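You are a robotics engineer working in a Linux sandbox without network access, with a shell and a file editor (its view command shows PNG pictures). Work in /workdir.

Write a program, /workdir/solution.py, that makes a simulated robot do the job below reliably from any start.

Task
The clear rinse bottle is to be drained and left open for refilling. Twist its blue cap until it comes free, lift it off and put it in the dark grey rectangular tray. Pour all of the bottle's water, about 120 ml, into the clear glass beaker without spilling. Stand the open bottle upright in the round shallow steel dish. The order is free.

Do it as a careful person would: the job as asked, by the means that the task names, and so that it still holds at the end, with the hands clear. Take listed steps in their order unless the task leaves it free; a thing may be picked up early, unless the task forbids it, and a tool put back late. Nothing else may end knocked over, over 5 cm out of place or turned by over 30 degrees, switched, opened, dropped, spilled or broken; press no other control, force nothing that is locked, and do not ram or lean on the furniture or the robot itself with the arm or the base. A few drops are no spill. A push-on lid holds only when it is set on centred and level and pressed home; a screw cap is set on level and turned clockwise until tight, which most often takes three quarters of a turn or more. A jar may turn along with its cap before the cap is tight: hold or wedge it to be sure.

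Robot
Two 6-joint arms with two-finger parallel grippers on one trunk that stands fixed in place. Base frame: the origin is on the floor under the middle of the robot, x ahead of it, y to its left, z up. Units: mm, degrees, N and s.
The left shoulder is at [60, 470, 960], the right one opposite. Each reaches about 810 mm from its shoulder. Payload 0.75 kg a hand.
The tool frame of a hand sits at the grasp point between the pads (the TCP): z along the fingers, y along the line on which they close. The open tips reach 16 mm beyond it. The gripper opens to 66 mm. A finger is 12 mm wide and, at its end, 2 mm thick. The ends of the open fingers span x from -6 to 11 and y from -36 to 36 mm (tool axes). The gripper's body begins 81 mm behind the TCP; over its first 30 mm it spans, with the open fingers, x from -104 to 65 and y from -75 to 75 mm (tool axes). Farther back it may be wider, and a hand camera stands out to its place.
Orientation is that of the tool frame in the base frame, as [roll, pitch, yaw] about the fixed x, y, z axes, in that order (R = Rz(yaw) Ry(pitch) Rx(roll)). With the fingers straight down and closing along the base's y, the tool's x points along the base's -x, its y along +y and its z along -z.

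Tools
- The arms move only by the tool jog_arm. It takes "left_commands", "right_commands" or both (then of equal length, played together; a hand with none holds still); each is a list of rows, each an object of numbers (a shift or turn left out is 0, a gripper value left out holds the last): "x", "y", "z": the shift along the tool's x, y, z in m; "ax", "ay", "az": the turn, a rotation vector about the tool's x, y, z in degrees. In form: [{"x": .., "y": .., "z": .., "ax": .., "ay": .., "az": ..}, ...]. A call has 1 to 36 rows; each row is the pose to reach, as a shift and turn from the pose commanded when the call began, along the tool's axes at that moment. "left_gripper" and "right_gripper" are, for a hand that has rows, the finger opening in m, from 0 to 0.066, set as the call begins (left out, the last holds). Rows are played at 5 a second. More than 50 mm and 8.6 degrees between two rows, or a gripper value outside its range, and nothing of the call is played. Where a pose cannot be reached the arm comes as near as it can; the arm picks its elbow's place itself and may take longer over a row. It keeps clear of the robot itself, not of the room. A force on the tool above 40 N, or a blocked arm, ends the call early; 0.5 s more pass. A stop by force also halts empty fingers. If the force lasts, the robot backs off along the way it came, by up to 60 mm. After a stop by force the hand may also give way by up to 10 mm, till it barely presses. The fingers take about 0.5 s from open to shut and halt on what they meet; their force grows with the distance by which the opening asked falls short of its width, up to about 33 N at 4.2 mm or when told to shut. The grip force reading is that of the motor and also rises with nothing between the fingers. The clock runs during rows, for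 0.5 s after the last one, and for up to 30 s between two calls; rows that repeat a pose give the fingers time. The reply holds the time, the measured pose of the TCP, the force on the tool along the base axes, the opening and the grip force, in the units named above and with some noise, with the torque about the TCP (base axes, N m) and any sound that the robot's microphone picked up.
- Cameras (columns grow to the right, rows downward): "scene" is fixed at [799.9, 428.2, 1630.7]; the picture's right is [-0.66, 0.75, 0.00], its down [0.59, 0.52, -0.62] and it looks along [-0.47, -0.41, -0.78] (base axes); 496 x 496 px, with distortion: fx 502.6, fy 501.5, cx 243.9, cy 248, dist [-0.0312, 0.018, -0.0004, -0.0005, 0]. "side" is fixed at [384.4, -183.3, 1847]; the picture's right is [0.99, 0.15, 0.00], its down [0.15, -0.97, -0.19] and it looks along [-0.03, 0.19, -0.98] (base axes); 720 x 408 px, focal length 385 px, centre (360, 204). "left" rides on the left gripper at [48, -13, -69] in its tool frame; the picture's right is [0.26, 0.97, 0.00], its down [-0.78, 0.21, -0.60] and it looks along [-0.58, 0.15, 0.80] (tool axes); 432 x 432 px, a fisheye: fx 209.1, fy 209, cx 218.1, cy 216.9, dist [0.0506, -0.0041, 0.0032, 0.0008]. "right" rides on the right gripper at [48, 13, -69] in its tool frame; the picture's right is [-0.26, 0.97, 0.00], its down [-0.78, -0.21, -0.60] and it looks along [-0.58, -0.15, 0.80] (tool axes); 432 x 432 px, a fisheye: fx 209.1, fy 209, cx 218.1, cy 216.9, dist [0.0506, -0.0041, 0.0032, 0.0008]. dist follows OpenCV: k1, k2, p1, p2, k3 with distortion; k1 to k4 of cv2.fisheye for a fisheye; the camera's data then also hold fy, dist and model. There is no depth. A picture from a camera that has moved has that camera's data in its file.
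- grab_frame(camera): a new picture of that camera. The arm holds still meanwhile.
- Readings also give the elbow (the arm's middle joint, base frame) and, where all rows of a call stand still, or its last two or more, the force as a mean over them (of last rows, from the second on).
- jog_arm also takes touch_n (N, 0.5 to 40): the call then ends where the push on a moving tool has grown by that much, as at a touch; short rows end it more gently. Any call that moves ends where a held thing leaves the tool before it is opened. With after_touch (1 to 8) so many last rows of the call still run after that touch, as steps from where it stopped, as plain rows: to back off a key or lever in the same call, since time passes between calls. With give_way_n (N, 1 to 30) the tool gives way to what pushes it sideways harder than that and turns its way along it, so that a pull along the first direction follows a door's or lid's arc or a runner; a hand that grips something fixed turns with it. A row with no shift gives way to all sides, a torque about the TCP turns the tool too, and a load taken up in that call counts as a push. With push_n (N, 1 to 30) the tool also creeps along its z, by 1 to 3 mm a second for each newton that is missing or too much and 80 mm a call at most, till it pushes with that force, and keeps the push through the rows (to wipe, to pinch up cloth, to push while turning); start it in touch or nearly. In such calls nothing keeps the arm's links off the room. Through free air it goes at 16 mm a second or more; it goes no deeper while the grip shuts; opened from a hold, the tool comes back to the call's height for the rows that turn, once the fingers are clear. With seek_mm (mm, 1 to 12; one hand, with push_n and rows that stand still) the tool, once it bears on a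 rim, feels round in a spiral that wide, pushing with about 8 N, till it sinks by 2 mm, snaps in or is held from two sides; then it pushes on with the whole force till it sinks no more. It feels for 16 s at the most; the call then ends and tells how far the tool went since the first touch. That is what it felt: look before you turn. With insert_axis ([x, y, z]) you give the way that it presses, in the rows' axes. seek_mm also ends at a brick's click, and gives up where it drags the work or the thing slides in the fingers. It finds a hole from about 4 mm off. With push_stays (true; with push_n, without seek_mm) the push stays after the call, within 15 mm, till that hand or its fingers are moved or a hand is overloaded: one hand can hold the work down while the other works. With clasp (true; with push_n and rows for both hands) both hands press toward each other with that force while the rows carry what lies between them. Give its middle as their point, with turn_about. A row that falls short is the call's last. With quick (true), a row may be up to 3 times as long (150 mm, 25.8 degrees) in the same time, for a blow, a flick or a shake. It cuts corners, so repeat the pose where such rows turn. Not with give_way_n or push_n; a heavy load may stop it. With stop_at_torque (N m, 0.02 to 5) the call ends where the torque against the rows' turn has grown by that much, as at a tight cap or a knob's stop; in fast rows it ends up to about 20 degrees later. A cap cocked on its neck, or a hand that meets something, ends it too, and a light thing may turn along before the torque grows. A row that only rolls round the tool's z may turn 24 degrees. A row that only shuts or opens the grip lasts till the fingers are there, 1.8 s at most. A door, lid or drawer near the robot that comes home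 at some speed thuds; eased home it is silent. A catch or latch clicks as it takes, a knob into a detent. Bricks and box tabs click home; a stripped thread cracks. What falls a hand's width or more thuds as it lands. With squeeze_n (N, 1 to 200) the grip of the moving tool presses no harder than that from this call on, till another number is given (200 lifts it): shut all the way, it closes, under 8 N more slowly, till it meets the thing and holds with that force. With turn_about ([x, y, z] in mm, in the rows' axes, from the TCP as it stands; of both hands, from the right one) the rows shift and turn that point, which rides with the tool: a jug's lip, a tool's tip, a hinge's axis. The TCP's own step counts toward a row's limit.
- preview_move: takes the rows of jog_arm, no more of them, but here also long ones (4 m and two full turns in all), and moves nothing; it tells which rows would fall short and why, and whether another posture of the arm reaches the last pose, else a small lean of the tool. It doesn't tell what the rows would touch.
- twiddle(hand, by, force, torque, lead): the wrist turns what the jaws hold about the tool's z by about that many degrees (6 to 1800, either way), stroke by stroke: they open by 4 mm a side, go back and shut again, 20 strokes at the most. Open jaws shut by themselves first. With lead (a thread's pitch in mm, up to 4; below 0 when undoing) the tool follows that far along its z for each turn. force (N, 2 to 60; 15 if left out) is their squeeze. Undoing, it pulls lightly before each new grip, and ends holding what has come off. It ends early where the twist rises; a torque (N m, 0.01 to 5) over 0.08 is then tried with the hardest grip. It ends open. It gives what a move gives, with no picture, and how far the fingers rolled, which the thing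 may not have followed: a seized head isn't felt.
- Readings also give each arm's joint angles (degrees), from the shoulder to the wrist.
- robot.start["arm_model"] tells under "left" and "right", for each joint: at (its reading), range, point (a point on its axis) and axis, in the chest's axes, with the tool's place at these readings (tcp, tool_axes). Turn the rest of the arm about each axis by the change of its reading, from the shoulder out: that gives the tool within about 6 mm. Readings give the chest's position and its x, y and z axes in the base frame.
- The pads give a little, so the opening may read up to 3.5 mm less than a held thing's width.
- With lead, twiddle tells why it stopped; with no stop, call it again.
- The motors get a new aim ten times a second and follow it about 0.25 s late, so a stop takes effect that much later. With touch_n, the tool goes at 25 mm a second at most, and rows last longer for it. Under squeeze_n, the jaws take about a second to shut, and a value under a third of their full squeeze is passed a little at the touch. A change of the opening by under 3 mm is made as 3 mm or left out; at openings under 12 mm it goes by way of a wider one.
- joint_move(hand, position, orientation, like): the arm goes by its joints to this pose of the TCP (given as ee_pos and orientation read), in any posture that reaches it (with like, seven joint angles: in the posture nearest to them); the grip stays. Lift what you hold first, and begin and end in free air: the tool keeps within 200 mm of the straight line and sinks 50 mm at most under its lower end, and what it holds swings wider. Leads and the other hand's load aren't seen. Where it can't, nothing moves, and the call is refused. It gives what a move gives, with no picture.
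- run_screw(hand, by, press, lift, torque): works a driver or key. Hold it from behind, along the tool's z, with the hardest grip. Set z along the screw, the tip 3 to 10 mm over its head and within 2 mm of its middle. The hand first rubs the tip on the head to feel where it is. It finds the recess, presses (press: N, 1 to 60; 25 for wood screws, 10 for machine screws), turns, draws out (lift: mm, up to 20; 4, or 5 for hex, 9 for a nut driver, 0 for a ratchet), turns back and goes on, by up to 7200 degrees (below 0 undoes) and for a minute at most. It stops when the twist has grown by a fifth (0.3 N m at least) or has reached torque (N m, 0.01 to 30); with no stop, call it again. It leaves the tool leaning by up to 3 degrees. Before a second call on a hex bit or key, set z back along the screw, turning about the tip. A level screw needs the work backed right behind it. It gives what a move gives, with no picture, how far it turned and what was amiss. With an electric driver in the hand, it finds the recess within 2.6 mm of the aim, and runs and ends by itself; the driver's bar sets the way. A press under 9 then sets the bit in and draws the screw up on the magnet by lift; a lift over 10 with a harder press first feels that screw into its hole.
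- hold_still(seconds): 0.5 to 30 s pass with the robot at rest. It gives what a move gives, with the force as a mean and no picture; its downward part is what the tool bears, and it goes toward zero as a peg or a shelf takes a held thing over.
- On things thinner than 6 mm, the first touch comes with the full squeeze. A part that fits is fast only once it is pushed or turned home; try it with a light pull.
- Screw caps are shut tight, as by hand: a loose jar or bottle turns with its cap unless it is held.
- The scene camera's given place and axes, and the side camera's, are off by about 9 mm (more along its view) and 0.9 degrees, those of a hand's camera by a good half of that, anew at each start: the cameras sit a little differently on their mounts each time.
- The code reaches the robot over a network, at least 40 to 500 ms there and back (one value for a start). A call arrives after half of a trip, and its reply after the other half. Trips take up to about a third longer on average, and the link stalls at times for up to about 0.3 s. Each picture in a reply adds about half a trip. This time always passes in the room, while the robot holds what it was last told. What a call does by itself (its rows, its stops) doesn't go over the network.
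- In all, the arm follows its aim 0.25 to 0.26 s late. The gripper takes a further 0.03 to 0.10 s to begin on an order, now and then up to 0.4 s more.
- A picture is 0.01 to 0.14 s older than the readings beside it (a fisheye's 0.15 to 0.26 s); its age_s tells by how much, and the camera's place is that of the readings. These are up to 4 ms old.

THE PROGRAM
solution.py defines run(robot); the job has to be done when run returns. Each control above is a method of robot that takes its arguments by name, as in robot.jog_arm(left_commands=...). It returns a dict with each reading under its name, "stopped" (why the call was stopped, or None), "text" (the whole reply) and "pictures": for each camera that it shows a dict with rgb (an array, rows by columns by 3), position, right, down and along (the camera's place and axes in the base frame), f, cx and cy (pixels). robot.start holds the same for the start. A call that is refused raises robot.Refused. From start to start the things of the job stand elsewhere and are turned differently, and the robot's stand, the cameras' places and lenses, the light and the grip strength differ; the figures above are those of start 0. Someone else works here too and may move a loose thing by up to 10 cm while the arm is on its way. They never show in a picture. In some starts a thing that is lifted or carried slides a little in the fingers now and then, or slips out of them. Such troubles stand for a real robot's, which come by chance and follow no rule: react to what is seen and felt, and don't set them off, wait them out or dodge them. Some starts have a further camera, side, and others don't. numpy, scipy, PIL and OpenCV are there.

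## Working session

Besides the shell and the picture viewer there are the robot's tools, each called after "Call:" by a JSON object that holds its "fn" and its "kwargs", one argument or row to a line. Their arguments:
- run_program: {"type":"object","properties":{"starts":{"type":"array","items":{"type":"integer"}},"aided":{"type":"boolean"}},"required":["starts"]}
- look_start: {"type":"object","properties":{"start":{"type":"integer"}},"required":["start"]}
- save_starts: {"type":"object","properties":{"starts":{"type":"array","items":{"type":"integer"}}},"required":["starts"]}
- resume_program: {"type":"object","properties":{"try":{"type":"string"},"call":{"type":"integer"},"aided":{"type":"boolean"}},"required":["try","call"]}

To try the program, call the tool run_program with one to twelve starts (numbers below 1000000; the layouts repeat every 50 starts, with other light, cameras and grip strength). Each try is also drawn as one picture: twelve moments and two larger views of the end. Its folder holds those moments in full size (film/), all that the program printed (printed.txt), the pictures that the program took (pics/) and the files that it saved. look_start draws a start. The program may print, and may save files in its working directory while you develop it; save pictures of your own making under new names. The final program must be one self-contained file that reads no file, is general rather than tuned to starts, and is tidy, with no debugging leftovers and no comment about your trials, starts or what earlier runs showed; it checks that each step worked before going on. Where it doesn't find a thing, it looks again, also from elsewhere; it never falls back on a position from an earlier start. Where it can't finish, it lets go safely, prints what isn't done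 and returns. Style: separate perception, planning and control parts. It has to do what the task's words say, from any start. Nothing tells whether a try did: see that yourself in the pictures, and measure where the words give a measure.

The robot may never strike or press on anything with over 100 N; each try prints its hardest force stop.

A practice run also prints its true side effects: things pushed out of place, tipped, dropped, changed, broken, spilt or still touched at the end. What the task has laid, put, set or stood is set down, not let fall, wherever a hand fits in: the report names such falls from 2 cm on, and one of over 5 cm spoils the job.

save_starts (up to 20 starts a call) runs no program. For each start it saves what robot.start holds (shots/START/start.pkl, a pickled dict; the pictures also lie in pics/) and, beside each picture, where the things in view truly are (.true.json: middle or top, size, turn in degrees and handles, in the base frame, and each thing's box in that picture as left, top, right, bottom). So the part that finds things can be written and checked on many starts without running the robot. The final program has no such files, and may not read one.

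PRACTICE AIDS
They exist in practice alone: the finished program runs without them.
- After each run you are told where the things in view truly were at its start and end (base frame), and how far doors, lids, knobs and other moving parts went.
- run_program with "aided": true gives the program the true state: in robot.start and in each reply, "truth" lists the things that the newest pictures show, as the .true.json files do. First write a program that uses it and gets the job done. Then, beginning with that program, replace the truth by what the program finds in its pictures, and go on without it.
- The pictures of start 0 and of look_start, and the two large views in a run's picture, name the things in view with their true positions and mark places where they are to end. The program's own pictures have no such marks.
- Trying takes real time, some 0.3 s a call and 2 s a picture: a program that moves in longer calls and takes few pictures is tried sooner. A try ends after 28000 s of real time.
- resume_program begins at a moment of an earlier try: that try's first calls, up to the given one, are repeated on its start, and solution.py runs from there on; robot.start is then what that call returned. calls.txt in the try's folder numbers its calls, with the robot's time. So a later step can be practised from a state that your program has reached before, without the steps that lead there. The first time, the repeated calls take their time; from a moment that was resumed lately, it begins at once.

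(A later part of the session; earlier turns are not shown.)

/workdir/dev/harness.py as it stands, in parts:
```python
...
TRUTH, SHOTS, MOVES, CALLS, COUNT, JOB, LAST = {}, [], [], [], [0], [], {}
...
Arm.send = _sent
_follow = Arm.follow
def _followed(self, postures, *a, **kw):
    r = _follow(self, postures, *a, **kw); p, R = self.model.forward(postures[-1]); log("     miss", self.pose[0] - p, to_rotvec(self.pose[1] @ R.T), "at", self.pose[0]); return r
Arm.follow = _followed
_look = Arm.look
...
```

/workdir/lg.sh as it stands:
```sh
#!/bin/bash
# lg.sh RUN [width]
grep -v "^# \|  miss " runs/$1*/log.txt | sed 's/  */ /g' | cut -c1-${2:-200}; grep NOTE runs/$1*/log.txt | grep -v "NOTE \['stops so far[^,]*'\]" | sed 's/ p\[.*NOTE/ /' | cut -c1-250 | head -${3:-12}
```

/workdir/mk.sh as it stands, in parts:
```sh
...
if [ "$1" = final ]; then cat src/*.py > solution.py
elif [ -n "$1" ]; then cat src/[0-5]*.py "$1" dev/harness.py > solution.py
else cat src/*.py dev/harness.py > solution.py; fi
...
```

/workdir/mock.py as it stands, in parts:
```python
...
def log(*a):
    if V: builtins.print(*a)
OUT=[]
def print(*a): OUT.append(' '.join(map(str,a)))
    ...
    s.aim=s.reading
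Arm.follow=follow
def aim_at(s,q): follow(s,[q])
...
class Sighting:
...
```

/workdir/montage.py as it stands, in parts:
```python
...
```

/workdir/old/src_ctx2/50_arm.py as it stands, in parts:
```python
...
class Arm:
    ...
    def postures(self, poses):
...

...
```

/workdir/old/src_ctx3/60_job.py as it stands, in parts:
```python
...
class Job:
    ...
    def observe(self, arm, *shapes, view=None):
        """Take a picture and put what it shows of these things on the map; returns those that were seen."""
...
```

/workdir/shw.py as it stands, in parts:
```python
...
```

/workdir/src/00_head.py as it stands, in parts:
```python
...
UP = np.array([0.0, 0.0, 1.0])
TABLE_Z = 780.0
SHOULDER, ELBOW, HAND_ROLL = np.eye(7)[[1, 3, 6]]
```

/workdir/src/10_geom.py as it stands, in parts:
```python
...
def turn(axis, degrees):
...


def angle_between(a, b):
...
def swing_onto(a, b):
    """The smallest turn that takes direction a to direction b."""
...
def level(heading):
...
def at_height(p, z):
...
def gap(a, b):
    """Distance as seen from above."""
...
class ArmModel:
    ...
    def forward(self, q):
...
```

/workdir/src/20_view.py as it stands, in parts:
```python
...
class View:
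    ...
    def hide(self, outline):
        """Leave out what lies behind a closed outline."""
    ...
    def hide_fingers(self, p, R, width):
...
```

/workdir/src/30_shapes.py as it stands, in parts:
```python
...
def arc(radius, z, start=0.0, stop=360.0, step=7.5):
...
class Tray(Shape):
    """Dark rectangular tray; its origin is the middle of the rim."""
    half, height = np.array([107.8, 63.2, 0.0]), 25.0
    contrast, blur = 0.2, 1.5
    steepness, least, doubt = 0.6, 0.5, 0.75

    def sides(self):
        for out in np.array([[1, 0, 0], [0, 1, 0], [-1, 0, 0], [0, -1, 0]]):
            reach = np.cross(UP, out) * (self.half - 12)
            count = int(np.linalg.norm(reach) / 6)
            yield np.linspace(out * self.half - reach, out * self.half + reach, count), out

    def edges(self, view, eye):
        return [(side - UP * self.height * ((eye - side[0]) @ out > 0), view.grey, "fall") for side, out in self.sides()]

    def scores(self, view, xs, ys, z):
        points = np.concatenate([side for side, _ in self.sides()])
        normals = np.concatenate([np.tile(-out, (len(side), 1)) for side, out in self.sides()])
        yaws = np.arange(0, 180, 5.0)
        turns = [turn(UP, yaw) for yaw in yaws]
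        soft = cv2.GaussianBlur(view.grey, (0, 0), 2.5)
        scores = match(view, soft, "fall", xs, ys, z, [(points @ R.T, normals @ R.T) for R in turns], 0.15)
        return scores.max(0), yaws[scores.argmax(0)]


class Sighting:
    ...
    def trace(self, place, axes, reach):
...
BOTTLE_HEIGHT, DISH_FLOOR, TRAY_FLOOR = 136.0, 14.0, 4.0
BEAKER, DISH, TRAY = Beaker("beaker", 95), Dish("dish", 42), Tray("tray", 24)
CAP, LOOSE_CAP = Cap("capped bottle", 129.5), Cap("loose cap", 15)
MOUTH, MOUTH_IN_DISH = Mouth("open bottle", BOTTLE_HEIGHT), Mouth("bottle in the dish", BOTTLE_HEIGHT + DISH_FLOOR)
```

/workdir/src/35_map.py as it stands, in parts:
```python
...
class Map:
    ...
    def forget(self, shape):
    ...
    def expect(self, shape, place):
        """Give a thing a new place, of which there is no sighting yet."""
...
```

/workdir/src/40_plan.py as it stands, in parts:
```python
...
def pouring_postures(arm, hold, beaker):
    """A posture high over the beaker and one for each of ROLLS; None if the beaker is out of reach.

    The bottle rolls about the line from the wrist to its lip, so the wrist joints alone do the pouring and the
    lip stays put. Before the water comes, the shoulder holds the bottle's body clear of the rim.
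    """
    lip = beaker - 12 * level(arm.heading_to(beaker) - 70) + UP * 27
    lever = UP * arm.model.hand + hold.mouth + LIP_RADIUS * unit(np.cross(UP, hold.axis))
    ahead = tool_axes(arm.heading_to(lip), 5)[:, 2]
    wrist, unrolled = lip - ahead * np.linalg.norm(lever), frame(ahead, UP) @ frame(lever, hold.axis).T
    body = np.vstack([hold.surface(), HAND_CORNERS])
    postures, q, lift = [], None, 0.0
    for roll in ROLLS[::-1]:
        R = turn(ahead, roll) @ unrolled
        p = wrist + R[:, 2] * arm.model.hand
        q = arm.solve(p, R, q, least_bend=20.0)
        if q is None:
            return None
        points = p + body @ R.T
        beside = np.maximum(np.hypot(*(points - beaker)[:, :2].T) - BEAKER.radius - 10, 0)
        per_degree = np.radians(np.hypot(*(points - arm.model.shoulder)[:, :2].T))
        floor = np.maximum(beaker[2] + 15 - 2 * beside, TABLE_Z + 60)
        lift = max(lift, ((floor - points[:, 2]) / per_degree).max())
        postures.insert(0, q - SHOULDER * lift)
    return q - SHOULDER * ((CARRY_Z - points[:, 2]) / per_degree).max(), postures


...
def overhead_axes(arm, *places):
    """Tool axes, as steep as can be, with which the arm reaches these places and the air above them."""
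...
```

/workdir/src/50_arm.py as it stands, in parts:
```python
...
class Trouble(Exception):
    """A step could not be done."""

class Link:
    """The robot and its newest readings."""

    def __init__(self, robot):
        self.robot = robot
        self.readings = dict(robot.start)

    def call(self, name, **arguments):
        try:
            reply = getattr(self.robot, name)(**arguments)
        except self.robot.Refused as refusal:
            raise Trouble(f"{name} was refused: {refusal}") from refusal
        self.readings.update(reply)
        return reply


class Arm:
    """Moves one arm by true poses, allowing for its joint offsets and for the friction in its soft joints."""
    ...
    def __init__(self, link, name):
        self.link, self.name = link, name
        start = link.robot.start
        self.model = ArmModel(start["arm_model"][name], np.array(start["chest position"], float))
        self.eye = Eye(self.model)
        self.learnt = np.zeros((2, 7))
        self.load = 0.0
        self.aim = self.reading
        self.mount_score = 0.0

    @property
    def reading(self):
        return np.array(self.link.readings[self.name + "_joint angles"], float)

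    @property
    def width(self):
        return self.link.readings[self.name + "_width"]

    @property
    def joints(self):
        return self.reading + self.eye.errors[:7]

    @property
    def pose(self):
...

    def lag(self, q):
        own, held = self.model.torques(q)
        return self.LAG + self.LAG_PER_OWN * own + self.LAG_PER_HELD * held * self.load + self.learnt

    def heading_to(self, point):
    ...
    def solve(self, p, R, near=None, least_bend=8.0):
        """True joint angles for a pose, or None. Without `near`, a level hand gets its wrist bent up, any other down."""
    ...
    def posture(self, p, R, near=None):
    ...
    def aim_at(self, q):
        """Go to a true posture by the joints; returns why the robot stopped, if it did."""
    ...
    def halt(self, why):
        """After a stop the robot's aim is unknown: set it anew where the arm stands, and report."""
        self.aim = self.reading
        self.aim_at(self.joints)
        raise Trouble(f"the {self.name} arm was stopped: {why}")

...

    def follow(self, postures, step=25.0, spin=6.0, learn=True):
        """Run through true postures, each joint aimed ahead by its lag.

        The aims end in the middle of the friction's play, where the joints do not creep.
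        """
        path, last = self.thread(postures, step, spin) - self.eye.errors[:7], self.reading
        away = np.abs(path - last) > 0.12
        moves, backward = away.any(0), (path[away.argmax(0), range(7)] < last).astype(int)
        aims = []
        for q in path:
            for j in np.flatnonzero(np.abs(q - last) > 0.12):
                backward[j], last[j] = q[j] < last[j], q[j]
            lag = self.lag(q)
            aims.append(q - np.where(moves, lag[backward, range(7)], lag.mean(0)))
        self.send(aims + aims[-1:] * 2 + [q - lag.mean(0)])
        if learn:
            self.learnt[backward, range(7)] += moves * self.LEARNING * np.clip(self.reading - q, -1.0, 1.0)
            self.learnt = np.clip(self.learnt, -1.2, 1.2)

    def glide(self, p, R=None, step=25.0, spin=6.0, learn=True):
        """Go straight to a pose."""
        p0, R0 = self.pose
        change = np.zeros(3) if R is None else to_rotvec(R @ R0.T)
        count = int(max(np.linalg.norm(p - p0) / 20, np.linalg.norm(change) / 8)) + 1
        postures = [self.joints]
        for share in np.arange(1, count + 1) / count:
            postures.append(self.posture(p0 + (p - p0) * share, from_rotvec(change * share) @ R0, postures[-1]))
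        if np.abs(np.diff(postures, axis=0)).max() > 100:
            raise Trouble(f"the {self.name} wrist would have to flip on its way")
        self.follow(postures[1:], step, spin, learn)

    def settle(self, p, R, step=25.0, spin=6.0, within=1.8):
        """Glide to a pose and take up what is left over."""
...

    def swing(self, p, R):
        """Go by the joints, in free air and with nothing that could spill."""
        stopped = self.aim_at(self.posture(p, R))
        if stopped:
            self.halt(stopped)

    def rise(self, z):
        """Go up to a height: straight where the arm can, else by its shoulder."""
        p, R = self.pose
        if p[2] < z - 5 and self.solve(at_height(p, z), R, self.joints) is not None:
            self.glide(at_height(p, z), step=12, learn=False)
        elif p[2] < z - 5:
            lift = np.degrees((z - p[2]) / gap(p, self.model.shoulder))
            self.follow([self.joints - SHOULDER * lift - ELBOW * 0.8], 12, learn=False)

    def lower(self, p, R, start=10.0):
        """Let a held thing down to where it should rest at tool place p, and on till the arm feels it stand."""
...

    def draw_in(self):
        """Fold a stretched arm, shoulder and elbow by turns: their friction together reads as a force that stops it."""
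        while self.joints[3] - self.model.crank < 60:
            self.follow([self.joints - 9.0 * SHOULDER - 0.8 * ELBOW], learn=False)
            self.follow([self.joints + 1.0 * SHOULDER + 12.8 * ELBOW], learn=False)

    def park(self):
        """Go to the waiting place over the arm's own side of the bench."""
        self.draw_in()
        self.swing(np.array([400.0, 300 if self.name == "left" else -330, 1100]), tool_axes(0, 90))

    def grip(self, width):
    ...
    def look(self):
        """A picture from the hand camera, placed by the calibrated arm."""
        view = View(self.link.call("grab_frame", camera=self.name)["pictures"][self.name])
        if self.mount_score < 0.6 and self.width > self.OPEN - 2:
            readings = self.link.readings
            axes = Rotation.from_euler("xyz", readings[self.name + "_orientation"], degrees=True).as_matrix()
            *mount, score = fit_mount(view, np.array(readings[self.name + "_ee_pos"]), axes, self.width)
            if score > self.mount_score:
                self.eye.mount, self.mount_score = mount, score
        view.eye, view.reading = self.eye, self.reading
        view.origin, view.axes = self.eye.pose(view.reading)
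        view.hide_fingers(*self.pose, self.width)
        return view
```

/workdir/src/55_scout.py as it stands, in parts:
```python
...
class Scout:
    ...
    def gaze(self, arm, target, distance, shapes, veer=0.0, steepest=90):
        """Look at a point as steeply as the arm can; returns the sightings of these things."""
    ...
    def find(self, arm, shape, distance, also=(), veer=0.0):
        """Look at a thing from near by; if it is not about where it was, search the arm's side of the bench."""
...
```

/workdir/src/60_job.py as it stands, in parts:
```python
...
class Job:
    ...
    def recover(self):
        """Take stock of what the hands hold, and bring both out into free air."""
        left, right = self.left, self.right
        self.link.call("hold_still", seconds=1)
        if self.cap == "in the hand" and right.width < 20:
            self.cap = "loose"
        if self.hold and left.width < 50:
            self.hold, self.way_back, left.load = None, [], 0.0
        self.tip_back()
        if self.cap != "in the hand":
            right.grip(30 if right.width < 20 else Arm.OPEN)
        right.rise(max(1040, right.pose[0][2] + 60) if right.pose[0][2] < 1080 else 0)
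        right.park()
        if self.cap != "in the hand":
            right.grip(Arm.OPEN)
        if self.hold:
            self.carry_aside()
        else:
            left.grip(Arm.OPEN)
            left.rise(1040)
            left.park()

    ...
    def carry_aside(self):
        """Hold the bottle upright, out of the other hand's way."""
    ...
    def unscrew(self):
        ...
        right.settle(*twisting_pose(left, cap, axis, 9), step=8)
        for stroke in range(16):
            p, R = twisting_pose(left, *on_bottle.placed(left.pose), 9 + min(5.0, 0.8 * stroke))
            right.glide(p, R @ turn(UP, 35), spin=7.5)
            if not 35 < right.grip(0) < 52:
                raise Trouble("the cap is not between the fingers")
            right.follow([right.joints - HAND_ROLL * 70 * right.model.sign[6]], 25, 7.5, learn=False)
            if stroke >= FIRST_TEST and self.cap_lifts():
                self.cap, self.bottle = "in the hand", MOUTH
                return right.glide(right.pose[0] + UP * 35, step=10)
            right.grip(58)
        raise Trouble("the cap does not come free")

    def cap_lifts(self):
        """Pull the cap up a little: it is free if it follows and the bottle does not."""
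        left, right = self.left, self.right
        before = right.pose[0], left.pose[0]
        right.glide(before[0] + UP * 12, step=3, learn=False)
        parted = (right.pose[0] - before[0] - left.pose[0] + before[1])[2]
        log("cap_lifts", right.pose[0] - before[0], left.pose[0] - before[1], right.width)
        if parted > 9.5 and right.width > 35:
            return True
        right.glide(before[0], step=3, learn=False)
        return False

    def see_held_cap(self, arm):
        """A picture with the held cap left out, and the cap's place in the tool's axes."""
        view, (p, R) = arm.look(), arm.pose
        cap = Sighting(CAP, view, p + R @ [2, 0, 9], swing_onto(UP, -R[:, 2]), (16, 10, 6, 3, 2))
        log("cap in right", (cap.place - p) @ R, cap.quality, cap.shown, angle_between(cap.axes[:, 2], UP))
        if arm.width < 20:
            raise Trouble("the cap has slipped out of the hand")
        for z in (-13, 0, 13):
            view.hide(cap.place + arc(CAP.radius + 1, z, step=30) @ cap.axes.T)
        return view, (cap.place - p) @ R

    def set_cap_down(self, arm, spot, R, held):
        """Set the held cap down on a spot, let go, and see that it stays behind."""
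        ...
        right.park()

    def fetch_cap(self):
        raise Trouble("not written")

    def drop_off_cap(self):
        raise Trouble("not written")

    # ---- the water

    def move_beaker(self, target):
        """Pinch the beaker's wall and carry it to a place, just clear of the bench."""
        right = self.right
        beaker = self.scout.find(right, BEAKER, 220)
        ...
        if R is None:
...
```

```bash
cd /workdir && awk '/STEP unscrew/{c++} c==1' runs/016_start8/log.txt | sed 's/  */ /g; s/stopped in row/ROW/; s/(left hand).*//' | cut -c1-210 | head -24; grep -B8 -m1 "STEP unscrew" runs/016_start8/log.txt | sed 's/  */ /g' | cut -c1-200; echo; ./lg.sh 016_start3 170 3 | grep -v "seen.*\(tray\|dish\)"
```

```text
STEP unscrew 34 59.1
# 35 jog_arm 63.6 l n19 p[362.0 -149.8 978.6] q[63.9 37.3 0.0 80.5 -2.1 -15.2 1.0] F[-3.0 3.5 -1.6] w0.0 g25.7 NOTE ['heard: thud', 'ROW 17 
 TRUTH 35 lab bottle left [ 13.9 0.6 -23.8] -> table [ 372. -114. 848.] tilt 0 w 0.0 66.0
# 36 joint_move 64.5 l n0 p[362.4 -149.8 979.1] q[63.9 37.3 0.0 80.5 -1.8 -15.3 0.7] F[1.0 2.3 -5.3] w0.0 g26.1 
PRINT 36 unscrew: the left arm was stopped: ROW 17 
STEP recover 36 64.5
# 37 hold_still 66.2 
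# 38 jog_arm 67.5 r n3 p[399.9 -324.2 1095.7] q[23.0 2.6 0.0 80.0 0.4 97.7 20.0] F[2.4 1.2 2.9] w66.0 g0.1 
# 39 joint_move 68.4 r n0 p[400.5 -326.4 1095.5] q[22.7 2.6 0.0 80.0 0.4 97.8 20.0] F[3.9 2.3 1.2] w66.0 g0.0 
# 40 jog_arm 69.7 r n3 p[400.5 -326.6 1095.6] q[22.7 2.6 0.0 80.0 0.4 97.8 20.0] F[4.2 2.8 0.5] w66.0 g0.1 
# 41 jog_arm 71.8 l n3 p[362.5 -150.4 982.8] q[63.9 37.2 0.0 80.3 -1.7 -15.3 0.6] F[0.9 -0.1 2.3] w66.0 g0.1 
# 42 jog_arm 74.6 l n10 p[362.1 -149.4 1030.0] q[63.9 33.0 0.0 77.5 -3.4 -7.8 2.2] F[3.0 -5.1 -0.3] w66.0 g0.0 
 miss [-1.2 0.8 -2.5] [ 0.5 0.2 -0.2] at [ 363.8 -150.7 1037.5]
# 43 joint_move 77.6 l n0 p[400.6 303.6 1090.6] q[26.7 5.7 0.0 77.1 -1.4 99.3 26.5] F[10.1 -6.6 0.5] w66.0 g0.1 
STEP take_bottle 43 77.6
# 44 joint_move 79.0 l n0 p[337.2 124.7 1103.6] q[55.7 5.3 0.0 77.2 -10.1 80.8 27.1] F[-5.8 8.1 -3.6] w66.0 g0.0 
# 45 grab_frame left 
 seen 45 capped bottle [ 376. -120.4 907.8] q0.98 shown1.00 sur 0.4 inf NEW -> [ 375.6 -119.3 909.4] err [ 3.6 -5.3]
# 46 joint_move 81.2 l n0 p[311.5 -51.6 1032.7] q[70.8 22.0 0.0 73.6 -24.8 51.8 38.6] F[-6.0 19.0 -4.2] w66.0 g0.0 
# 47 grab_frame left 
 seen 47 capped bottle [ 374.3 -117.1 910.2] q0.97 shown1.00 sur 0.2 0.8 -> [ 374.9 -117.6 909.5] err [ 2.9 -3.6]
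 seen 47 beaker [ 475.2 -213.7 874.4] q0.61 shown1.00 sur 0.1 2.0 -> [ 469.2 -220.8 874.6] err [-1.8 -7.8]
# 48 joint_move 84.3 l n0 p[329.3 -41.4 1026.8] q[62.0 14.0 0.0 107.8 -1.9 -16.9 1.0] F[8.9 -16.4 -3.0] w66.0 g0.1 
# 49 jog_arm 86.4 l n7 p[328.2 -38.7 981.9] q[62.0 18.8 0.0 111.8 -1.3 -26.8 0.3] F[-0.8 -1.0 -3.4] w66.0 g0.1 
# 31 jog_arm 49.1 l n8 p[519.1 -1.7 907.9] q[45.7 39.9 0.0 91.3 -0.8 -27.6 -0.5] F[-2.1 1.0 -2.2] w66.0 g0.0 
 miss [-0.7 -1.5 -0.2] [ 0.2 0. -0. ] at [522.6 -1.8 914.3]
# 32 jog_arm 53.3 l n17 p[519.6 -0.2 849.8] q[45.5 47.5 0.0 90.2 -1.1 -34.1 -0.2] F[-1.4 3.6 -1.6] w66.0 g0.1 
 miss [ 0.4 0. -0.8] [0.2 0.1 0.1] at [523.8 -0.3 856.6]
# 33 jog_arm 54.8 l n3 p[519.6 -0.3 849.8] q[45.5 47.5 0.0 90.2 -0.9 -34.1 -0.3] F[-1.7 3.0 0.0] w62.1 g33.0 
 TRUTH 33 lab bottle table [505. 18. 848.] -> left [ 13.9 0.6 -23.8] tilt 0 w 62.1 66.0
# 34 jog_arm 59.1 l n18 p[521.4 -1.4 972.0] q[45.6 32.8 0.0 89.9 -0.4 -19.5 -0.8] F[8.2 -10.0 -4.2] w62.1 g33.3 
 miss [ 0.4 -1.6 2.7] [-0.3 -0.3 -0. ] at [524.5 -1.6 979.3]
STEP unscrew 34 59.1

STEP survey 0 0.0
 seen 5 capped bottle [412.2 79.7 912.5] q0.96 shown1.00 sur 0.2 inf NEW -> [411.7 82.1 909.5] err [-3.3 -3.9]
 seen 7 capped bottle [412.4 72.9 912. ] q0.96 shown1.00 sur 0.2 1.6 -> [394.6 80.5 909.4] err [-20.4 -5.5]
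 seen 13 beaker [508.5 -77.5 880.3] q0.87 shown1.00 sur 0.3 inf NEW -> [503.1 -80.1 875. ] err [-5.9 -1.1]
 seen 15 beaker [501.6 -74.1 871.9] q0.88 shown1.00 sur 0.4 1.2 -> [499.6 -76.7 874.8] err [-9.4 2.3]
STEP take_bottle 18 25.0
 seen 20 capped bottle [395.9 83. 907.2] q0.94 shown1.00 sur 0.5 0.8 -> [395.7 86.7 909.4] err [-19.3 0.7]
 seen 23 capped bottle [410.2 94.1 906.4] q0.90 shown1.00 sur 0.6 3.5 -> [401.1 91.5 909.2] err [-13.9 5.5]
PRINT 25 take_bottle: the bottle is not where it was
STEP recover 25 34.7
STEP take_bottle 32 47.4
 seen 34 capped bottle [399.3 91.9 911.6] q0.93 shown1.00 sur 0.6 0.9 -> [400.9 91.2 909.2] err [-14.1 5.2]
 seen 39 capped bottle [401.9 90.9 907.5] q0.95 shown1.00 sur 0.8 1.0 -> [401.6 90.9 909.2] err [-13.4 4.9]
 seen 41 capped bottle [403. 90.8 910. ] q0.80 shown1.00 sur 0.2 0.9 -> [402.4 90.2 909.2] err [-12.6 4.2]
 TRUTH 47 lab bottle table [415. 86. 848.] -> left [11.8 4.3 -6. ] tilt 0 w 62.8 66.0
STEP unscrew 48 76.7
cap in hand [ 355.8 -139.9 1030.9] moved [ 1.4 -9.4 0.6] 1.0 1.0 [-0.6 -1.5 57. ]
cap in hand [ 358. -139.6 1031.3] moved [2.2 0.3 0.4] 0.9830508474576272 1.0 [ 0.1 -0.4 57. ]
 TRUTH 59 cap right [-0.7 -5.2 13.5] -> right [ 5.4 -2.3 13.5] tilt 1 w 62.5 44.5
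 TRUTH 63 cap right [-2.8 -5.8 11.2] -> right [ 2.1 -1.6 11.7] tilt 2 w 62.5 45.0
 TRUTH 67 cap right [-1.1 -5.6 11.5] -> right [ 5.3 -2.1 12. ] tilt 2 w 62.5 45.8
 TRUTH 71 cap right [-1.1 -5.5 12.1] -> right [ 4.6 -2.3 12.1] tilt 2 w 62.5 44.5
cap_lifts [0.7 0.7 3. ] [ 0.4 -0.8 4.2] 44.5
 TRUTH 77 cap right [-1. -6.4 11.7] -> right [ 5.2 -2.6 12.2] tilt 1 w 62.5 45.0
cap_lifts [ 1.5 -0. 2.4] [-0.8 -0.9 1.8] 45.0
 TRUTH 83 cap right [-1.2 -6.1 11.2] -> right [ 5.3 -1.9 11.7] tilt 2 w 62.5 45.8
cap_lifts [ 1.5 -0. 3.2] [ 0.3 -0.4 3. ] 45.8
 TRUTH 89 cap right [-2.1 -5.8 12.7] -> right [ 4.3 -2.2 13.2] tilt 1 w 62.5 44.8
cap_lifts [0.4 0.5 8.9] [0. 0. 0.] 44.8
 TRUTH 95 cap right [-0.9 -6. 11.4] -> right [-5.6 -2.4 12.3] tilt 5 w 62.5 42.5
cap_lifts [ 0.5 0.6 10.4] [1.1 0.5 0. ] 42.5
STEP stow_cap 97 201.6
 TRUTH 101 cap right [-5.6 -2.4 12.3] -> right [-14.1 -4.1 12.1] tilt 3 w 62.5 42.2
cap in right [-9.6 0.2 10.5] 0.9623687050559304 0.559322033898305 4.540136218698801
cap in right [-9.5 0.6 10.2] 0.98727947473526 0.5423728813559322 3.3272041791836022
cap let go [ 1.5 0.7 -0.2] 0.9160965741690943
 seen 114 loose cap [ 376.2 -328.3 804.9] q1.00 shown1.00 sur 2.3 inf NEW -> [ 377.1 -328.6 795.4] err [-7.9 2.4]
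STEP pour 115 243.3
 TRUTH 116 lab bottle left [11.8 4.3 -6. ] -> left [14.6 -0.2 -5.9] tilt 30 w 62.5 66.0
 TRUTH 117 lab bottle left [14.6 -0.2 -5.9] -> left [17.7 -3.7 -7. ] tilt 50 w 62.5 66.0
 LIP 119 tilt 50 50 fwd/side/up [ -7.2 -2.9 122.4] mouth err [-9. 5.4 5.2]
 seen 119 beaker [496.1 -77.1 872. ] q0.85 shown1.00 sur 0.7 1.2 -> [497.4 -75.1 874.5] err [-11.6 3.9]
 LIP 121 tilt 60 61 fwd/side/up [-4.9 -0.9 56.1] mouth err [-7.7 5.7 5.3]
 seen 121 beaker [497.4 -76.1 874.4] q0.77 shown1.00 sur 0.1 0.6 -> [497.6 -75.8 874.5] err [-11.4 3.2]
pour: rim [-0. -0.6 -0.1] 0.7708333333333334 mouth [-3.6 0.2 -8.5] 0.9375 face 6.5060024114096935
 LIP 123 tilt 65 66 fwd/side/up [-12. 2.1 57.8] mouth err [-7.3 5.3 7.1]
 seen 123 beaker [497.8 -76.8 873.6] q0.79 shown1.00 sur 0.3 0.8 -> [498. -76.1 874.5] err [-11. 2.9]
pour: rim [ 0. -0.7 -0.6] 0.7916666666666666 mouth [-2.6 0.7 -9.1] 0.8541666666666666 face 8.19233577472099
 TRUTH 125 lab bottle left [17.7 -3.7 -7. ] -> left [13.1 -9. -9.9] tilt 91 w 62.5 66.0
 LIP 126 tilt 90 91 fwd/side/up [-7.8 -0.5 48.5] mouth err [-6.6 5.7 8.5]
 TRUTH 127 lab bottle left [13.1 -9. -9.9] -> left [ 8.6 -9.9 -10.7] tilt 115 w 62.5 66.0
 LIP 130 tilt 135 136 fwd/side/up [-7.5 -1.3 27.9] mouth err [-5.6 6.8 11. ]
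 LIP 132 tilt 135 136 fwd/side/up [-8.2 -0.7 27.9] mouth err [-6.6 6.8 11. ]
 LIP 134 tilt 135 136 fwd/side/up [-8.9 -1.3 28.9] mouth err [-6.6 5.8 11.2]
 TRUTH 135 lab bottle left [ 8.6 -9.9 -10.7] -> left [15.6 -6.5 -8. ] tilt 70 w 62.5 66.0
 TRUTH 141 lab bottle left [15.6 -6.5 -8. ] -> left [15. 3.7 -5.7] tilt 5 w 62.5 66.0
STEP stand_bottle 142 321.1
 TRUTH 143 lab bottle left [15. 3.7 -5.7] -> left [ 8.4 8.8 -10.7] tilt 5 w 62.5 66.0
 TRUTH 154 lab bottle left [ 8.4 8.8 -10.7] -> table [334. 286. 862.] tilt 0 w 66.0 66.0
PRINT 158 Done: the cap is in the tray, the water in the beaker and the open bottle in the dish.
END 158 cap-tray [ 4. -1. 5.] bottle-dish [-6. -5. 61.] tilt 0
```

```bash
cd /workdir && sed -n '/^# 56 /,/^# 82 /p' runs/016_start8/log.txt | grep -v "^# [0-9]* [a-z_]* *[0-9.]*  r \|miss" | sed 's/  */ /g; s/stopped in row/ROW/; s/(left hand).*//' | cut -c1-170 | head -34; grep -m1 -o "ROW 17.*\|stopped in row 17.*" runs/016_start8/log.txt | cut -c1-300; grep -c . runs/016_start8/log.txt
```

```text
# 56 jog_arm 97.1 l n8 p[381.4 -135.4 906.0] q[62.0 44.2 0.0 82.9 -0.7 -23.4 0.1] F[4.2 -5.3 -4.9] w66.0 g0.1 
# 57 jog_arm 98.8 l n5 p[381.8 -135.2 908.2] q[62.0 43.9 0.0 82.9 -0.2 -23.4 -0.5] F[4.3 -5.4 -3.7] w66.0 g0.1 
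# 58 jog_arm 102.9 l n17 p[380.4 -135.8 851.6] q[61.9 51.1 0.0 81.7 -1.4 -29.4 0.3] F[-1.3 1.9 -1.5] w66.0 g0.1 
# 59 jog_arm 104.4 l n3 p[381.1 -135.2 851.7] q[61.8 51.1 0.0 81.7 -1.5 -29.4 0.3] F[2.5 -5.2 0.1] w61.8 g33.4 
 TRUTH 59 lab bottle table [ 372. -114. 848.] -> left [ 16.1 6.1 -23.3] tilt 0 w 61.8 66.0
# 60 jog_arm 108.2 l n18 p[383.5 -136.2 967.5] q[61.8 38.1 0.0 81.9 -1.8 -18.0 0.7] F[-0.9 2.2 -0.4] w0.0 g24.3 NOTE ['ROW 13 
 TRUTH 60 lab bottle left [ 16.1 6.1 -23.3] -> table [ 387. -130. 848.] tilt 0 w 0.0 66.0
# 61 joint_move 109.1 l n0 p[383.7 -136.2 967.8] q[61.8 38.1 0.0 81.9 -1.7 -18.0 0.7] F[-1.6 4.9 -4.6] w0.0 g24.7 
PRINT 61 take_bottle: the left arm was stopped: ROW 13 
STEP recover 61 109.1
# 62 hold_still 110.8 
# 66 jog_arm 116.4 l n3 p[383.8 -136.8 971.5] q[61.8 38.0 0.0 81.6 -1.8 -17.9 0.8] F[-2.5 2.4 -1.2] w65.7 g0.0 
# 67 jog_arm 119.3 l n11 p[383.7 -137.7 1028.5] q[61.8 33.1 0.0 78.2 -3.9 -9.3 2.7] F[2.3 -7.3 -1.0] w65.7 g0.2 
# 68 joint_move 122.3 l n0 p[400.1 307.3 1088.3] q[26.2 5.6 0.0 77.7 -1.2 99.5 26.5] F[-0.3 -1.5 -9.5] w65.7 g0.0 
STEP take_bottle 68 122.3
# 69 joint_move 123.8 l n0 p[339.4 127.7 1102.9] q[55.1 5.3 0.0 77.4 -9.7 80.9 27.5] F[-8.2 12.1 -8.5] w65.7 g0.0 
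# 70 grab_frame left 
 seen 70 capped bottle [ 387.7 -147. 899.2] q1.00 shown1.00 sur 2.4 inf NEW -> [ 383.7 -137.4 909.1] err [-3.3 -7.4]
# 71 joint_move 126.0 l n0 p[325.1 -65.6 1032.9] q[69.9 26.2 0.0 66.9 -23.6 54.2 37.1] F[-6.7 19.8 -4.9] w65.7 g0.0 
# 72 grab_frame left 
 seen 72 capped bottle [ 384. -137.3 909.1] q0.98 shown1.00 sur 0.1 0.2 -> [ 383.8 -137.3 909.1] err [-3.2 -7.3]
 seen 72 beaker [ 471.8 -222.7 872.2] q0.65 shown1.00 sur 0.7 0.7 -> [ 469.2 -221.3 874.4] err [-1.8 -8.3]
# 73 joint_move 129.4 l n0 p[343.0 -56.3 1026.0] q[61.6 17.3 0.0 103.3 -1.7 -15.8 0.7] F[9.3 -17.4 -3.1] w65.7 g0.1 
# 74 jog_arm 131.5 l n7 p[345.4 -52.5 982.8] q[61.2 21.8 0.0 106.8 -1.5 -25.0 0.5] F[2.0 -2.1 -3.6] w65.7 g0.0 
# 75 jog_arm 133.2 l n5 p[343.8 -52.3 981.3] q[61.3 21.8 0.0 107.0 -1.1 -25.0 0.2] F[3.0 -2.6 -2.8] w65.7 g0.0 
# 76 grab_frame left 
 seen 76 capped bottle [ 384.5 -138. 909.7] q0.90 shown1.00 sur 0.1 0.6 -> [ 383.6 -137.3 909.3] err [-3.4 -7.3]
# 77 jog_arm 136.0 l n7 p[364.3 -90.8 951.4] q[61.4 31.6 0.0 96.5 -0.7 -24.3 0.2] F[-1.1 1.9 -2.2] w65.7 g0.2 
# 78 jog_arm 137.7 l n5 p[363.3 -92.3 951.9] q[61.4 31.8 0.0 96.3 -1.7 -24.3 0.5] F[-4.0 6.0 -2.5] w65.7 g0.1 
# 79 grab_frame left 
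 seen 79 capped bottle [ 381.4 -134.5 909.8] q0.83 shown1.00 sur 0.1 1.5 -> [ 383.1 -136.8 909.5] err [-3.9 -6.8]
# 80 jog_arm 140.9 l n9 p[391.0 -140.6 941.4] q[61.5 41.7 0.0 79.6 -0.8 -17.5 -0.1] F[2.5 -4.8 -2.1] w65.7 g0.1 
# 81 grab_frame left 
 seen 81 capped bottle [ 383. -136.7 909.8] q0.70 shown1.00 sur 0.1 0.2 -> [ 383. -136.8 909.6] err [-4. -6.8]
stopped in row 17 (left hand): the held thing left the tool; the commanded pose is now the measured one']
336
```

```bash
cd /workdir && grep -n "TRUTH\|PRINT\|STEP" runs/016_start8/log.txt | sed 's/  */ /g; s/stopped in row/ROW/; s/(left hand): the force.*/FORCE/; s/; the commanded.*//' | cut -c1-130 | sed -n '12,26p'; awk '/STEP unscrew/{c++} c==2' runs/016_start8/log.txt | grep -v "miss\|  r n" | sed 's/  */ /g; s/stopped in row/ROW/; s/(left hand).*//' | cut -c1-150 | head -16; grep -B3 "STEP unscrew" runs/016_start8/log.txt | sed 's/  */ /g' | cut -c1-150 | sed -n 5,9p
```

```text
112:STEP recover 61 109.1
121:STEP take_bottle 68 122.3
151: TRUTH 84 lab bottle table [ 387. -130. 848.] -> left [ 14.7 6.9 -23.9] tilt 0 w 61.5 66.0
154:PRINT 86 take_bottle: the left arm was stopped: ROW 5 FORCE
155:STEP recover 86 152.0
162:PRINT 92 recover: the left arm was stopped: ROW 4 FORCE
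163:STEP recover 92 159.5
170:PRINT 98 recover: the left arm was stopped: ROW 4 FORCE
171:STEP recover 98 167.1
178:PRINT 104 recover: the left arm was stopped: ROW 4 FORCE
179:STEP unscrew 104 174.7
182:PRINT 106 unscrew: the left arm was stopped: ROW 4 FORCE
183:STEP recover 106 177.0
190:PRINT 112 recover: the left arm was stopped: ROW 5 FORCE
191:STEP recover 112 184.8
STEP unscrew 104 174.7
# 105 jog_arm 176.1 l n12 p[385.8 -144.8 849.8] q[62.0 51.4 0.0 77.0 -0.5 -19.8 -0.4] F[-7.4 10.9 4.1] w61.5 g32.6 NOTE ['ROW 4 
# 106 joint_move 177.0 l n0 p[385.7 -145.0 849.9] q[62.0 51.4 0.0 77.0 -0.7 -19.8 -0.2] F[-2.1 6.1 -7.3] w61.5 g33.2 
PRINT 106 unscrew: the left arm was stopped: ROW 4 
STEP recover 106 177.0
# 107 hold_still 178.7 
# 111 jog_arm 183.8 l n18 p[384.8 -142.8 850.2] q[62.0 50.6 0.0 77.2 -0.6 -17.4 -0.4] F[1.3 -1.8 0.3] w61.5 g32.9 NOTE ['ROW 5 
# 112 joint_move 184.8 l n0 p[384.8 -142.9 850.1] q[62.0 50.6 0.0 77.2 -0.5 -17.4 -0.5] F[-2.6 9.4 -6.5] w61.5 g33.3 
PRINT 112 recover: the left arm was stopped: ROW 5 
STEP recover 112 184.8
# 113 hold_still 186.4 
# 117 jog_arm 194.1 l n17 p[386.1 -144.9 972.2] q[62.0 38.3 0.0 74.8 -2.1 -3.1 1.1] F[5.0 -11.7 -5.0] w61.5 g32.9 
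# 118 jog_arm 196.0 l n6 p[398.1 -165.5 994.1] q[62.0 41.7 0.0 68.8 0.1 -7.5 -0.5] F[-3.7 9.4 -6.2] w61.5 g32.8 
# 119 jog_arm 197.6 l n27 p[400.4 -151.9 973.9] q[61.5 41.0 0.0 73.0 3.4 -9.1 -4.0] F[-11.0 19.8 -3.8] w61.5 g32.6 NOTE ['ROW 5 
# 120 joint_move 198.5 l n0 p[400.4 -151.9 973.9] q[61.5 41.0 0.0 72.9 3.8 -9.1 -4.3] F[0.3 -1.1 -5.3] w61.5 g33.1 
PRINT 120 recover: the left arm was stopped: ROW 5 
--
# 103 jog_arm 173.8 l n17 p[393.5 -146.9 849.9] q[61.6 52.5 0.0 75.3 -0.2 -19.9 -0.6] F[0.0 -0.9 0.9] w61.5 g33.4 NOTE ['stopped in row 4 (left hand):
# 104 joint_move 174.7 l n0 p[393.6 -146.9 849.9] q[61.6 52.5 0.0 75.3 0.0 -20.0 -0.7] F[0.3 1.0 -6.9] w61.5 g33.2 
PRINT 104 recover: the left arm was stopped: stopped in row 4 (left hand): the force on the tool passed its limit at 40 N (the readings are from after
STEP unscrew 104 174.7
```

```bash
cd /workdir && for r in 014_start0 014_start1 014_start2 014_start4 014_start9 016_start3; do awk '/STEP stow_cap/{c=1} /STEP pour/{c=0} c' runs/$r/log.txt | grep "seen\|grab" | sed 's/  */ /g; s/ sur.*->/ /' | cut -c1-110 | grep -v "^#" ; echo; done; python3 shw.py 6 300 016_start3/$(awk '/STEP stow_cap/{c=1} /STEP pour/{c=0} c' runs/016_start3/log.txt | awk '/grab_frame/{printf "%s ",$2}') 016_start8/79 81
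```

```text
 seen 96 tray [ 404. -277.7 801.4] q0.87 shown0.65  [ 404.9 -276.4 804.7] err [-1.1 -4.4]
 seen 98 tray [ 406.5 -276.1 805.5] q1.00 shown0.59  [ 406.2 -276. 804.7] err [ 0.2 -4. ]
 seen 105 tray [ 406.1 -276.8 803.1] q0.93 shown0.91  [ 406.3 -276.2 804.6] err [ 0.3 -4.2]

 seen 87 tray [ 364.5 -387.9 808.2] q0.97 shown0.72  [ 364.2 -388.7 805.2] err [-1.8 -0.7]
 seen 89 tray [ 367.3 -412.2 815.2] q0.73 shown0.65  [ 364.2 -389.6 805.3] err [-1.8 -1.6]
 seen 96 tray [ 365.9 -388. 806.9] q0.95 shown0.91  [ 365.1 -388.8 805.3] err [-0.9 -0.8]

 seen 94 tray [ 464.4 -365.4 806.7] q0.88 shown0.70  [ 463.1 -363.5 805.3] err [-6.9 -6.5]
 seen 96 tray [ 461.2 -361.6 806.3] q1.00 shown0.59  [ 461.9 -363.3 805.4] err [-8.1 -6.3]
 seen 103 tray [ 461.7 -362.6 806.6] q1.00 shown0.91  [ 462. -362.9 805.4] err [-8. -5.9]

 seen 92 tray [ 404.3 -332. 804.9] q1.00 shown0.72  [ 403.3 -331.6 804.9] err [-1.7 -2.6]
 seen 94 tray [ 405.1 -329.6 805.7] q1.00 shown0.61  [ 404.6 -331. 804.9] err [-0.4 -2. ]
 seen 102 tray [ 405.4 -330.6 804.3] q0.98 shown0.91  [ 405. -330.8 804.8] err [ 0. -1.8]

 seen 99 tray [ 347.7 -325.7 808.6] q0.97 shown0.70  [ 346.7 -326. 805.2] err [10.7 0. ]
 seen 101 tray [ 347.9 -320.5 807.8] q1.00 shown0.61  [ 347.8 -324.4 805.2] err [11.8 1.6]
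 seen 108 tray [ 348.5 -323.5 805.1] q0.93 shown0.91  [ 348. -324. 805.2] err [12. 2.]

 seen 102 tray [ 375.5 -331.2 806. ] q0.94 shown0.67  [ 372.7 -330.5 804.3] err [-8.3 -0.5]
 seen 104 tray [ 375.4 -328.6 805.3] q1.00 shown0.57  [ 373.7 -329.6 804.2] err [-7.3 0.4]
 seen 114 tray [ 375.1 -326.6 808.1] q0.98 shown0.91  [ 373.3 -329.2 804.4] err [-7.7 0.8]
 seen 114 loose cap [ 376.2 -328.3 804.9] q1.00 shown1.00  [ 377.1 -328.6 795.4] err [-7.9 2.4]
```

View /workdir/view/a.png

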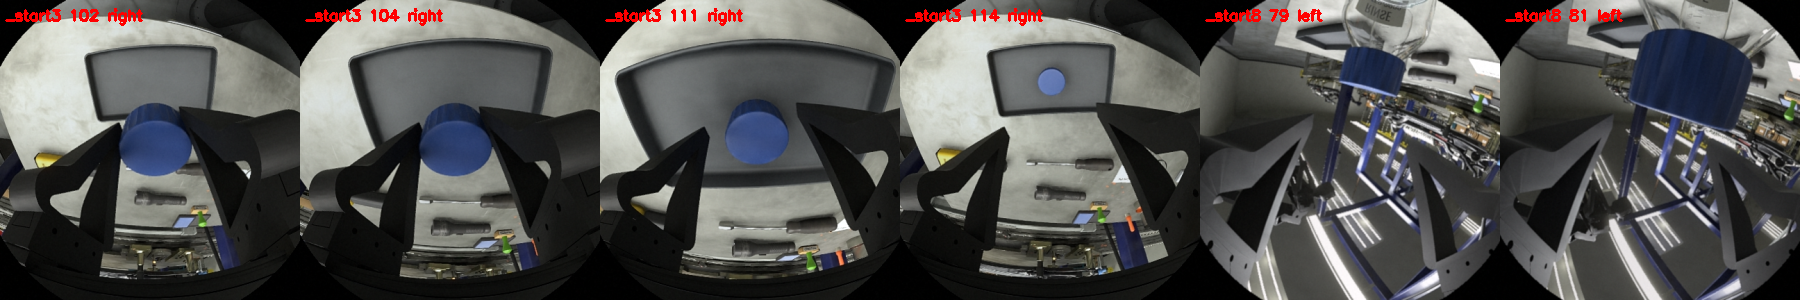

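```bash
cd /workdir && python3 - <<'E'
def sub(f,a,b):
    s=open(f).read(); assert s.count(a)==1,(f,a,s.count(a)); open(f,'w').write(s.replace(a,b))
def between(f,a,b,new):
    s=open(f).read(); i=s.index(a); j=s.index(b,i); open(f,'w').write(s[:i]+new+s[j:])
f='src/50_arm.py'
sub(f,'''class Link:''','''class ForceStop(Trouble):
    """The robot ended a move at its force limit."""


class Link:''')
sub(f,'''        self.load = 0.0
''','''        self.load = 0.0
        self.held_cap = None  # its middle, in the tool's axes
        self.free_bend = 60.0  # with its elbow bent more than this, the arm can fold in one go
''')
sub(f,'''        raise Trouble(f"the {self.name} arm was stopped: {why}")''','''        raise (ForceStop if "force" in why else Trouble)(f"the {self.name} arm was {why.split(';')[0]}")''')
sub(f,'''    def follow(self, postures, step=25.0, spin=6.0, learn=True):
        """Run through''','''    def trace(self, postures, step, spin, learn=False):
        """Run through''')
sub(f,'''    def glide(self, p, R=None''','''    def fold(self, goal, stair, step=25.0, spin=6.0):
        """Go to a posture with shoulder and elbow taking turns, the hand's pitch kept meanwhile.

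        When both fold the arm at once, their friction reads as a force on the tool that can reach the limit.
        """
        start = self.joints
        count = int(np.abs(goal - start)[[1, 3]].min() / stair) + 1
        for q in np.linspace(start, goal, count + 1)[1:]:
            raised = self.joints + SHOULDER * (q[1] - self.joints[1])
            p, R = self.model.forward(raised)
            kept = self.solve(p + (self.pose[1] - R)[:, 2] * self.model.hand, self.pose[1], self.joints)
            self.trace([raised if kept is None or np.abs(kept - raised).max() > 25 else kept], step, spin)
            self.trace([q], step, spin)

    def follow(self, postures, step=25.0, spin=6.0, learn=True):
        """Run through true postures; a move that friction has stopped is finished by folding."""
        try:
            self.trace(postures, step, spin, learn)
        except ForceStop:
            change = postures[-1] - self.joints
            if change[1] > -0.5 or abs(change[6] + change[4]) > 45:
                raise
            self.free_bend = min(85.0, max(self.free_bend, self.bend + 15))
            self.fold(postures[-1], 8.0 if step > 15 else 1.5, step, spin)

    def glide(self, p, R=None''')
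sub(f,'''    def lag(self, q):''','''    @property
    def bend(self):
        return self.joints[3] - self.model.crank

    def lag(self, q):''')
between(f,'    def swing(self, p, R):','    def rise(','''    def swing(self, p, R):
        """Go by the joints, in free air and with nothing that could spill."""
        q = self.posture(p, R)
        if self.aim_at(q):
            self.aim_at(self.joints)
            self.free_bend = min(85.0, max(self.free_bend, self.bend + 15))
            self.draw_in()
            if stopped := self.aim_at(q):
                self.halt(stopped)

''')
between(f,'    def draw_in(self):','    def park(','''    def draw_in(self):
        """Bring a stretched arm nearer, rising a little."""
        if self.bend < self.free_bend - 2:
            more = self.free_bend + 3 - self.bend
            self.fold(self.joints + more * (ELBOW - 0.62 * SHOULDER - 0.38 * WRIST * np.cos(np.radians(self.joints[4]))), 9.0)

''')
sub(f,'''        view.hide_fingers(*self.pose, self.width)
        return view''','''        view.hide_fingers(*self.pose, self.width)
        if self.held_cap is not None:
            self.measure_cap(view)
        return view

    def measure_cap(self, view):
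        """See how the held cap sits between the fingers, and leave it out of the view."""
        p, R = self.pose
        cap = Sighting(CAP, view, p + R @ self.held_cap, swing_onto(UP, -R[:, 2]), (16, 10, 6, 3, 2))
        log("cap in hand", (cap.place - p) @ R, cap.quality, cap.shown, angle_between(cap.axes[:, 2], -R[:, 2]))
        if cap.quality > 0.6:
            self.held_cap = (cap.place - p) @ R
        for z in (-CAP.height / 2, 0, CAP.height / 2):
            view.hide(p + R @ self.held_cap + arc(CAP.radius + 1, z, step=30) @ cap.axes.T)''')
sub('src/00_head.py','SHOULDER, ELBOW, HAND_ROLL = np.eye(7)[[1, 3, 6]]','SHOULDER, ELBOW, WRIST, HAND_ROLL = np.eye(7)[[1, 3, 5, 6]]')
sub('src/30_shapes.py','steepness, least, doubt = 0.6, 0.5, 0.75','steepness, least, doubt = 0.6, 0.45, 0.75')
f='src/40_plan.py'
sub(f,'lip = beaker - 12 * level(arm.heading_to(beaker) - 70) + UP * 27','lip = beaker - 14 * level(arm.heading_to(beaker) - 70) + UP * 26')
sub(f,'- BEAKER.radius - 10, 0)','- BEAKER.radius - 8, 0)')
sub(f,'beaker[2] + 15 - 2 * beside','beaker[2] + 12 - 2 * beside')
open(f,'a').write('''

def lies_in_tray(cap, tray, axes):
    return bool(np.all(np.abs((cap - tray) @ axes)[:2] < TRAY.half[:2] - CAP.radius + 4))
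''')
f='src/60_job.py'
sub(f,'''            self.cap = "loose"
        if self.hold and''','''            self.cap, right.held_cap = "loose", None
        if self.hold and''')
sub(f,'''                self.cap, self.bottle = "in the hand", MOUTH
''','''                self.cap, self.bottle, right.held_cap = "in the hand", MOUTH, np.array([2.0, 0.0, 11.0])
''')
sub(f,'parted > 9.5','parted > 5.5')
between(f,'    def see_held_cap(','    # ---- the water','''    def set_cap_down(self, spot, R):
        """Set the held cap down on a spot, let go, and see that it stays behind."""
        right = self.right
        right.lower(spot + UP * CAP.height / 2 - R @ right.held_cap, R)
        p, R = right.pose
        rest = p + R @ right.held_cap
        self.cap, right.held_cap = "loose", None
        for twist in (25, -25, 25):
            right.grip(Arm.OPEN)
            right.glide(p + UP * 16, step=5, learn=False)
            cap = Sighting(CAP, right.look(), rest, np.eye(3), (16, 10, 6, 3, 2))
            log("cap let go", cap.place - rest, cap.quality)
            if cap.place[2] - rest[2] < 8:
                break
            right.glide(p - UP * 3, R, step=5, learn=False)
            right.glide(p - UP * 3, R @ turn(UP, twist), learn=False)
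        self.map.expect(LOOSE_CAP, rest)
        right.rise(960)

    def stow_cap(self):
        right = self.right
        if TRAY not in self.map:
            self.scout.find(right, TRAY, 300)
        if self.hold and gap(self.left.pose[0], self.map[TRAY]) < 190:
            self.carry_aside()
        for z in (980, 885, 885):
            tray = self.map[TRAY]
            R = overhead_axes(right, at_height(tray, 890))
            if R is None:
                raise Trouble("the tray is out of reach")
            right.glide(at_height(tray, z), R)
            if not self.map.observe(right.look(), TRAY):
                self.map.forget(TRAY)
                raise Trouble("the tray is not where it was")
            if z < 900 and gap(tray, self.map[TRAY]) < 15:
                break
        if right.width < 20:
            raise Trouble("the cap has slipped out of the hand")
        self.set_cap_down(at_height(self.map[TRAY], TABLE_Z + TRAY_FLOOR), R)
        seen = self.scout.gaze(right, self.map[TRAY], 260, (TRAY, LOOSE_CAP))
        if LOOSE_CAP not in seen or not lies_in_tray(self.map[LOOSE_CAP], self.map[TRAY], self.map.axes[TRAY]):
            raise Trouble("the cap is not seen in the tray")
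        self.cap = "in the tray"
        right.park()

    def fetch_cap(self):
        """Pick up a cap that has been dropped. One that fell into the tray is lifted and set down properly, too."""
        right = self.right
        self.left.park()
        cap = self.scout.find(right, LOOSE_CAP, 220)
        R = overhead_axes(right, cap)
        if R is None:
            raise Trouble("the cap is out of reach")
        right.glide(cap + UP * 100, R)
        self.map.observe(right.look(), LOOSE_CAP)
        right.settle(self.map[LOOSE_CAP] + UP * 50, R)
        self.map.observe(right.look(), LOOSE_CAP)
        right.glide(self.map[LOOSE_CAP] - R @ [2, 0, 9], R, step=6)
        if not 20 < right.grip(0) < 52:
            raise Trouble("the cap is not between the fingers")
        self.cap, right.held_cap = "in the hand", np.array([2.0, 0.0, 9.0])
        self.map.forget(LOOSE_CAP)
        right.rise(960)

    def drop_off_cap(self):
        """Lay the cap down beside the place where the bottle stood, or else where the tray was."""
        raise Trouble("not written")

''')
sub(f,'''                return right.glide(right.pose[0] + UP * 35, step=10)
''','''                right.glide(right.pose[0] + UP * 35, step=10)
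                return right.glide(right.pose[0] - 80 * level(right.heading_to(right.pose[0]) + 20))
''')
sub('dev/harness.py','''_follow = Arm.follow''','''_follow = Arm.trace''')
sub('dev/harness.py','''Arm.follow = _followed''','''Arm.trace = _followed
_fold = Arm.fold
def _folded(self, goal, stair, *a): log("  FOLD", COUNT[0], self.name, round(self.bend), stair, goal - self.joints); return _fold(self, goal, stair, *a)
Arm.fold = _folded''')
sub('dev/harness.py','builtins.print(*a)\nTRUTH','builtins.print(" ".join(map(str, a))[:90])\nTRUTH')
s=open('mock.py').read()
s=s.replace("Arm.follow=follow","Arm.trace=follow")
open('mock.py','w').write(s)
E
(python3 mock.py -m tray 1 27 34 36 22 35 49 2 3 > /tmp/m1 &  python3 mock.py 8 23 22 18 10 38 17 > /tmp/m2; wait); cat /tmp/m1 /tmp/m2 | cut -c1-260; ./mk.sh
```

```text
36 ok 75 23 {'retract': (40, 'stow_cap', 'r:stow_cap>gaze>swing249')} [] 0 [ 545. -210.  804.]
1540 solution.py
```

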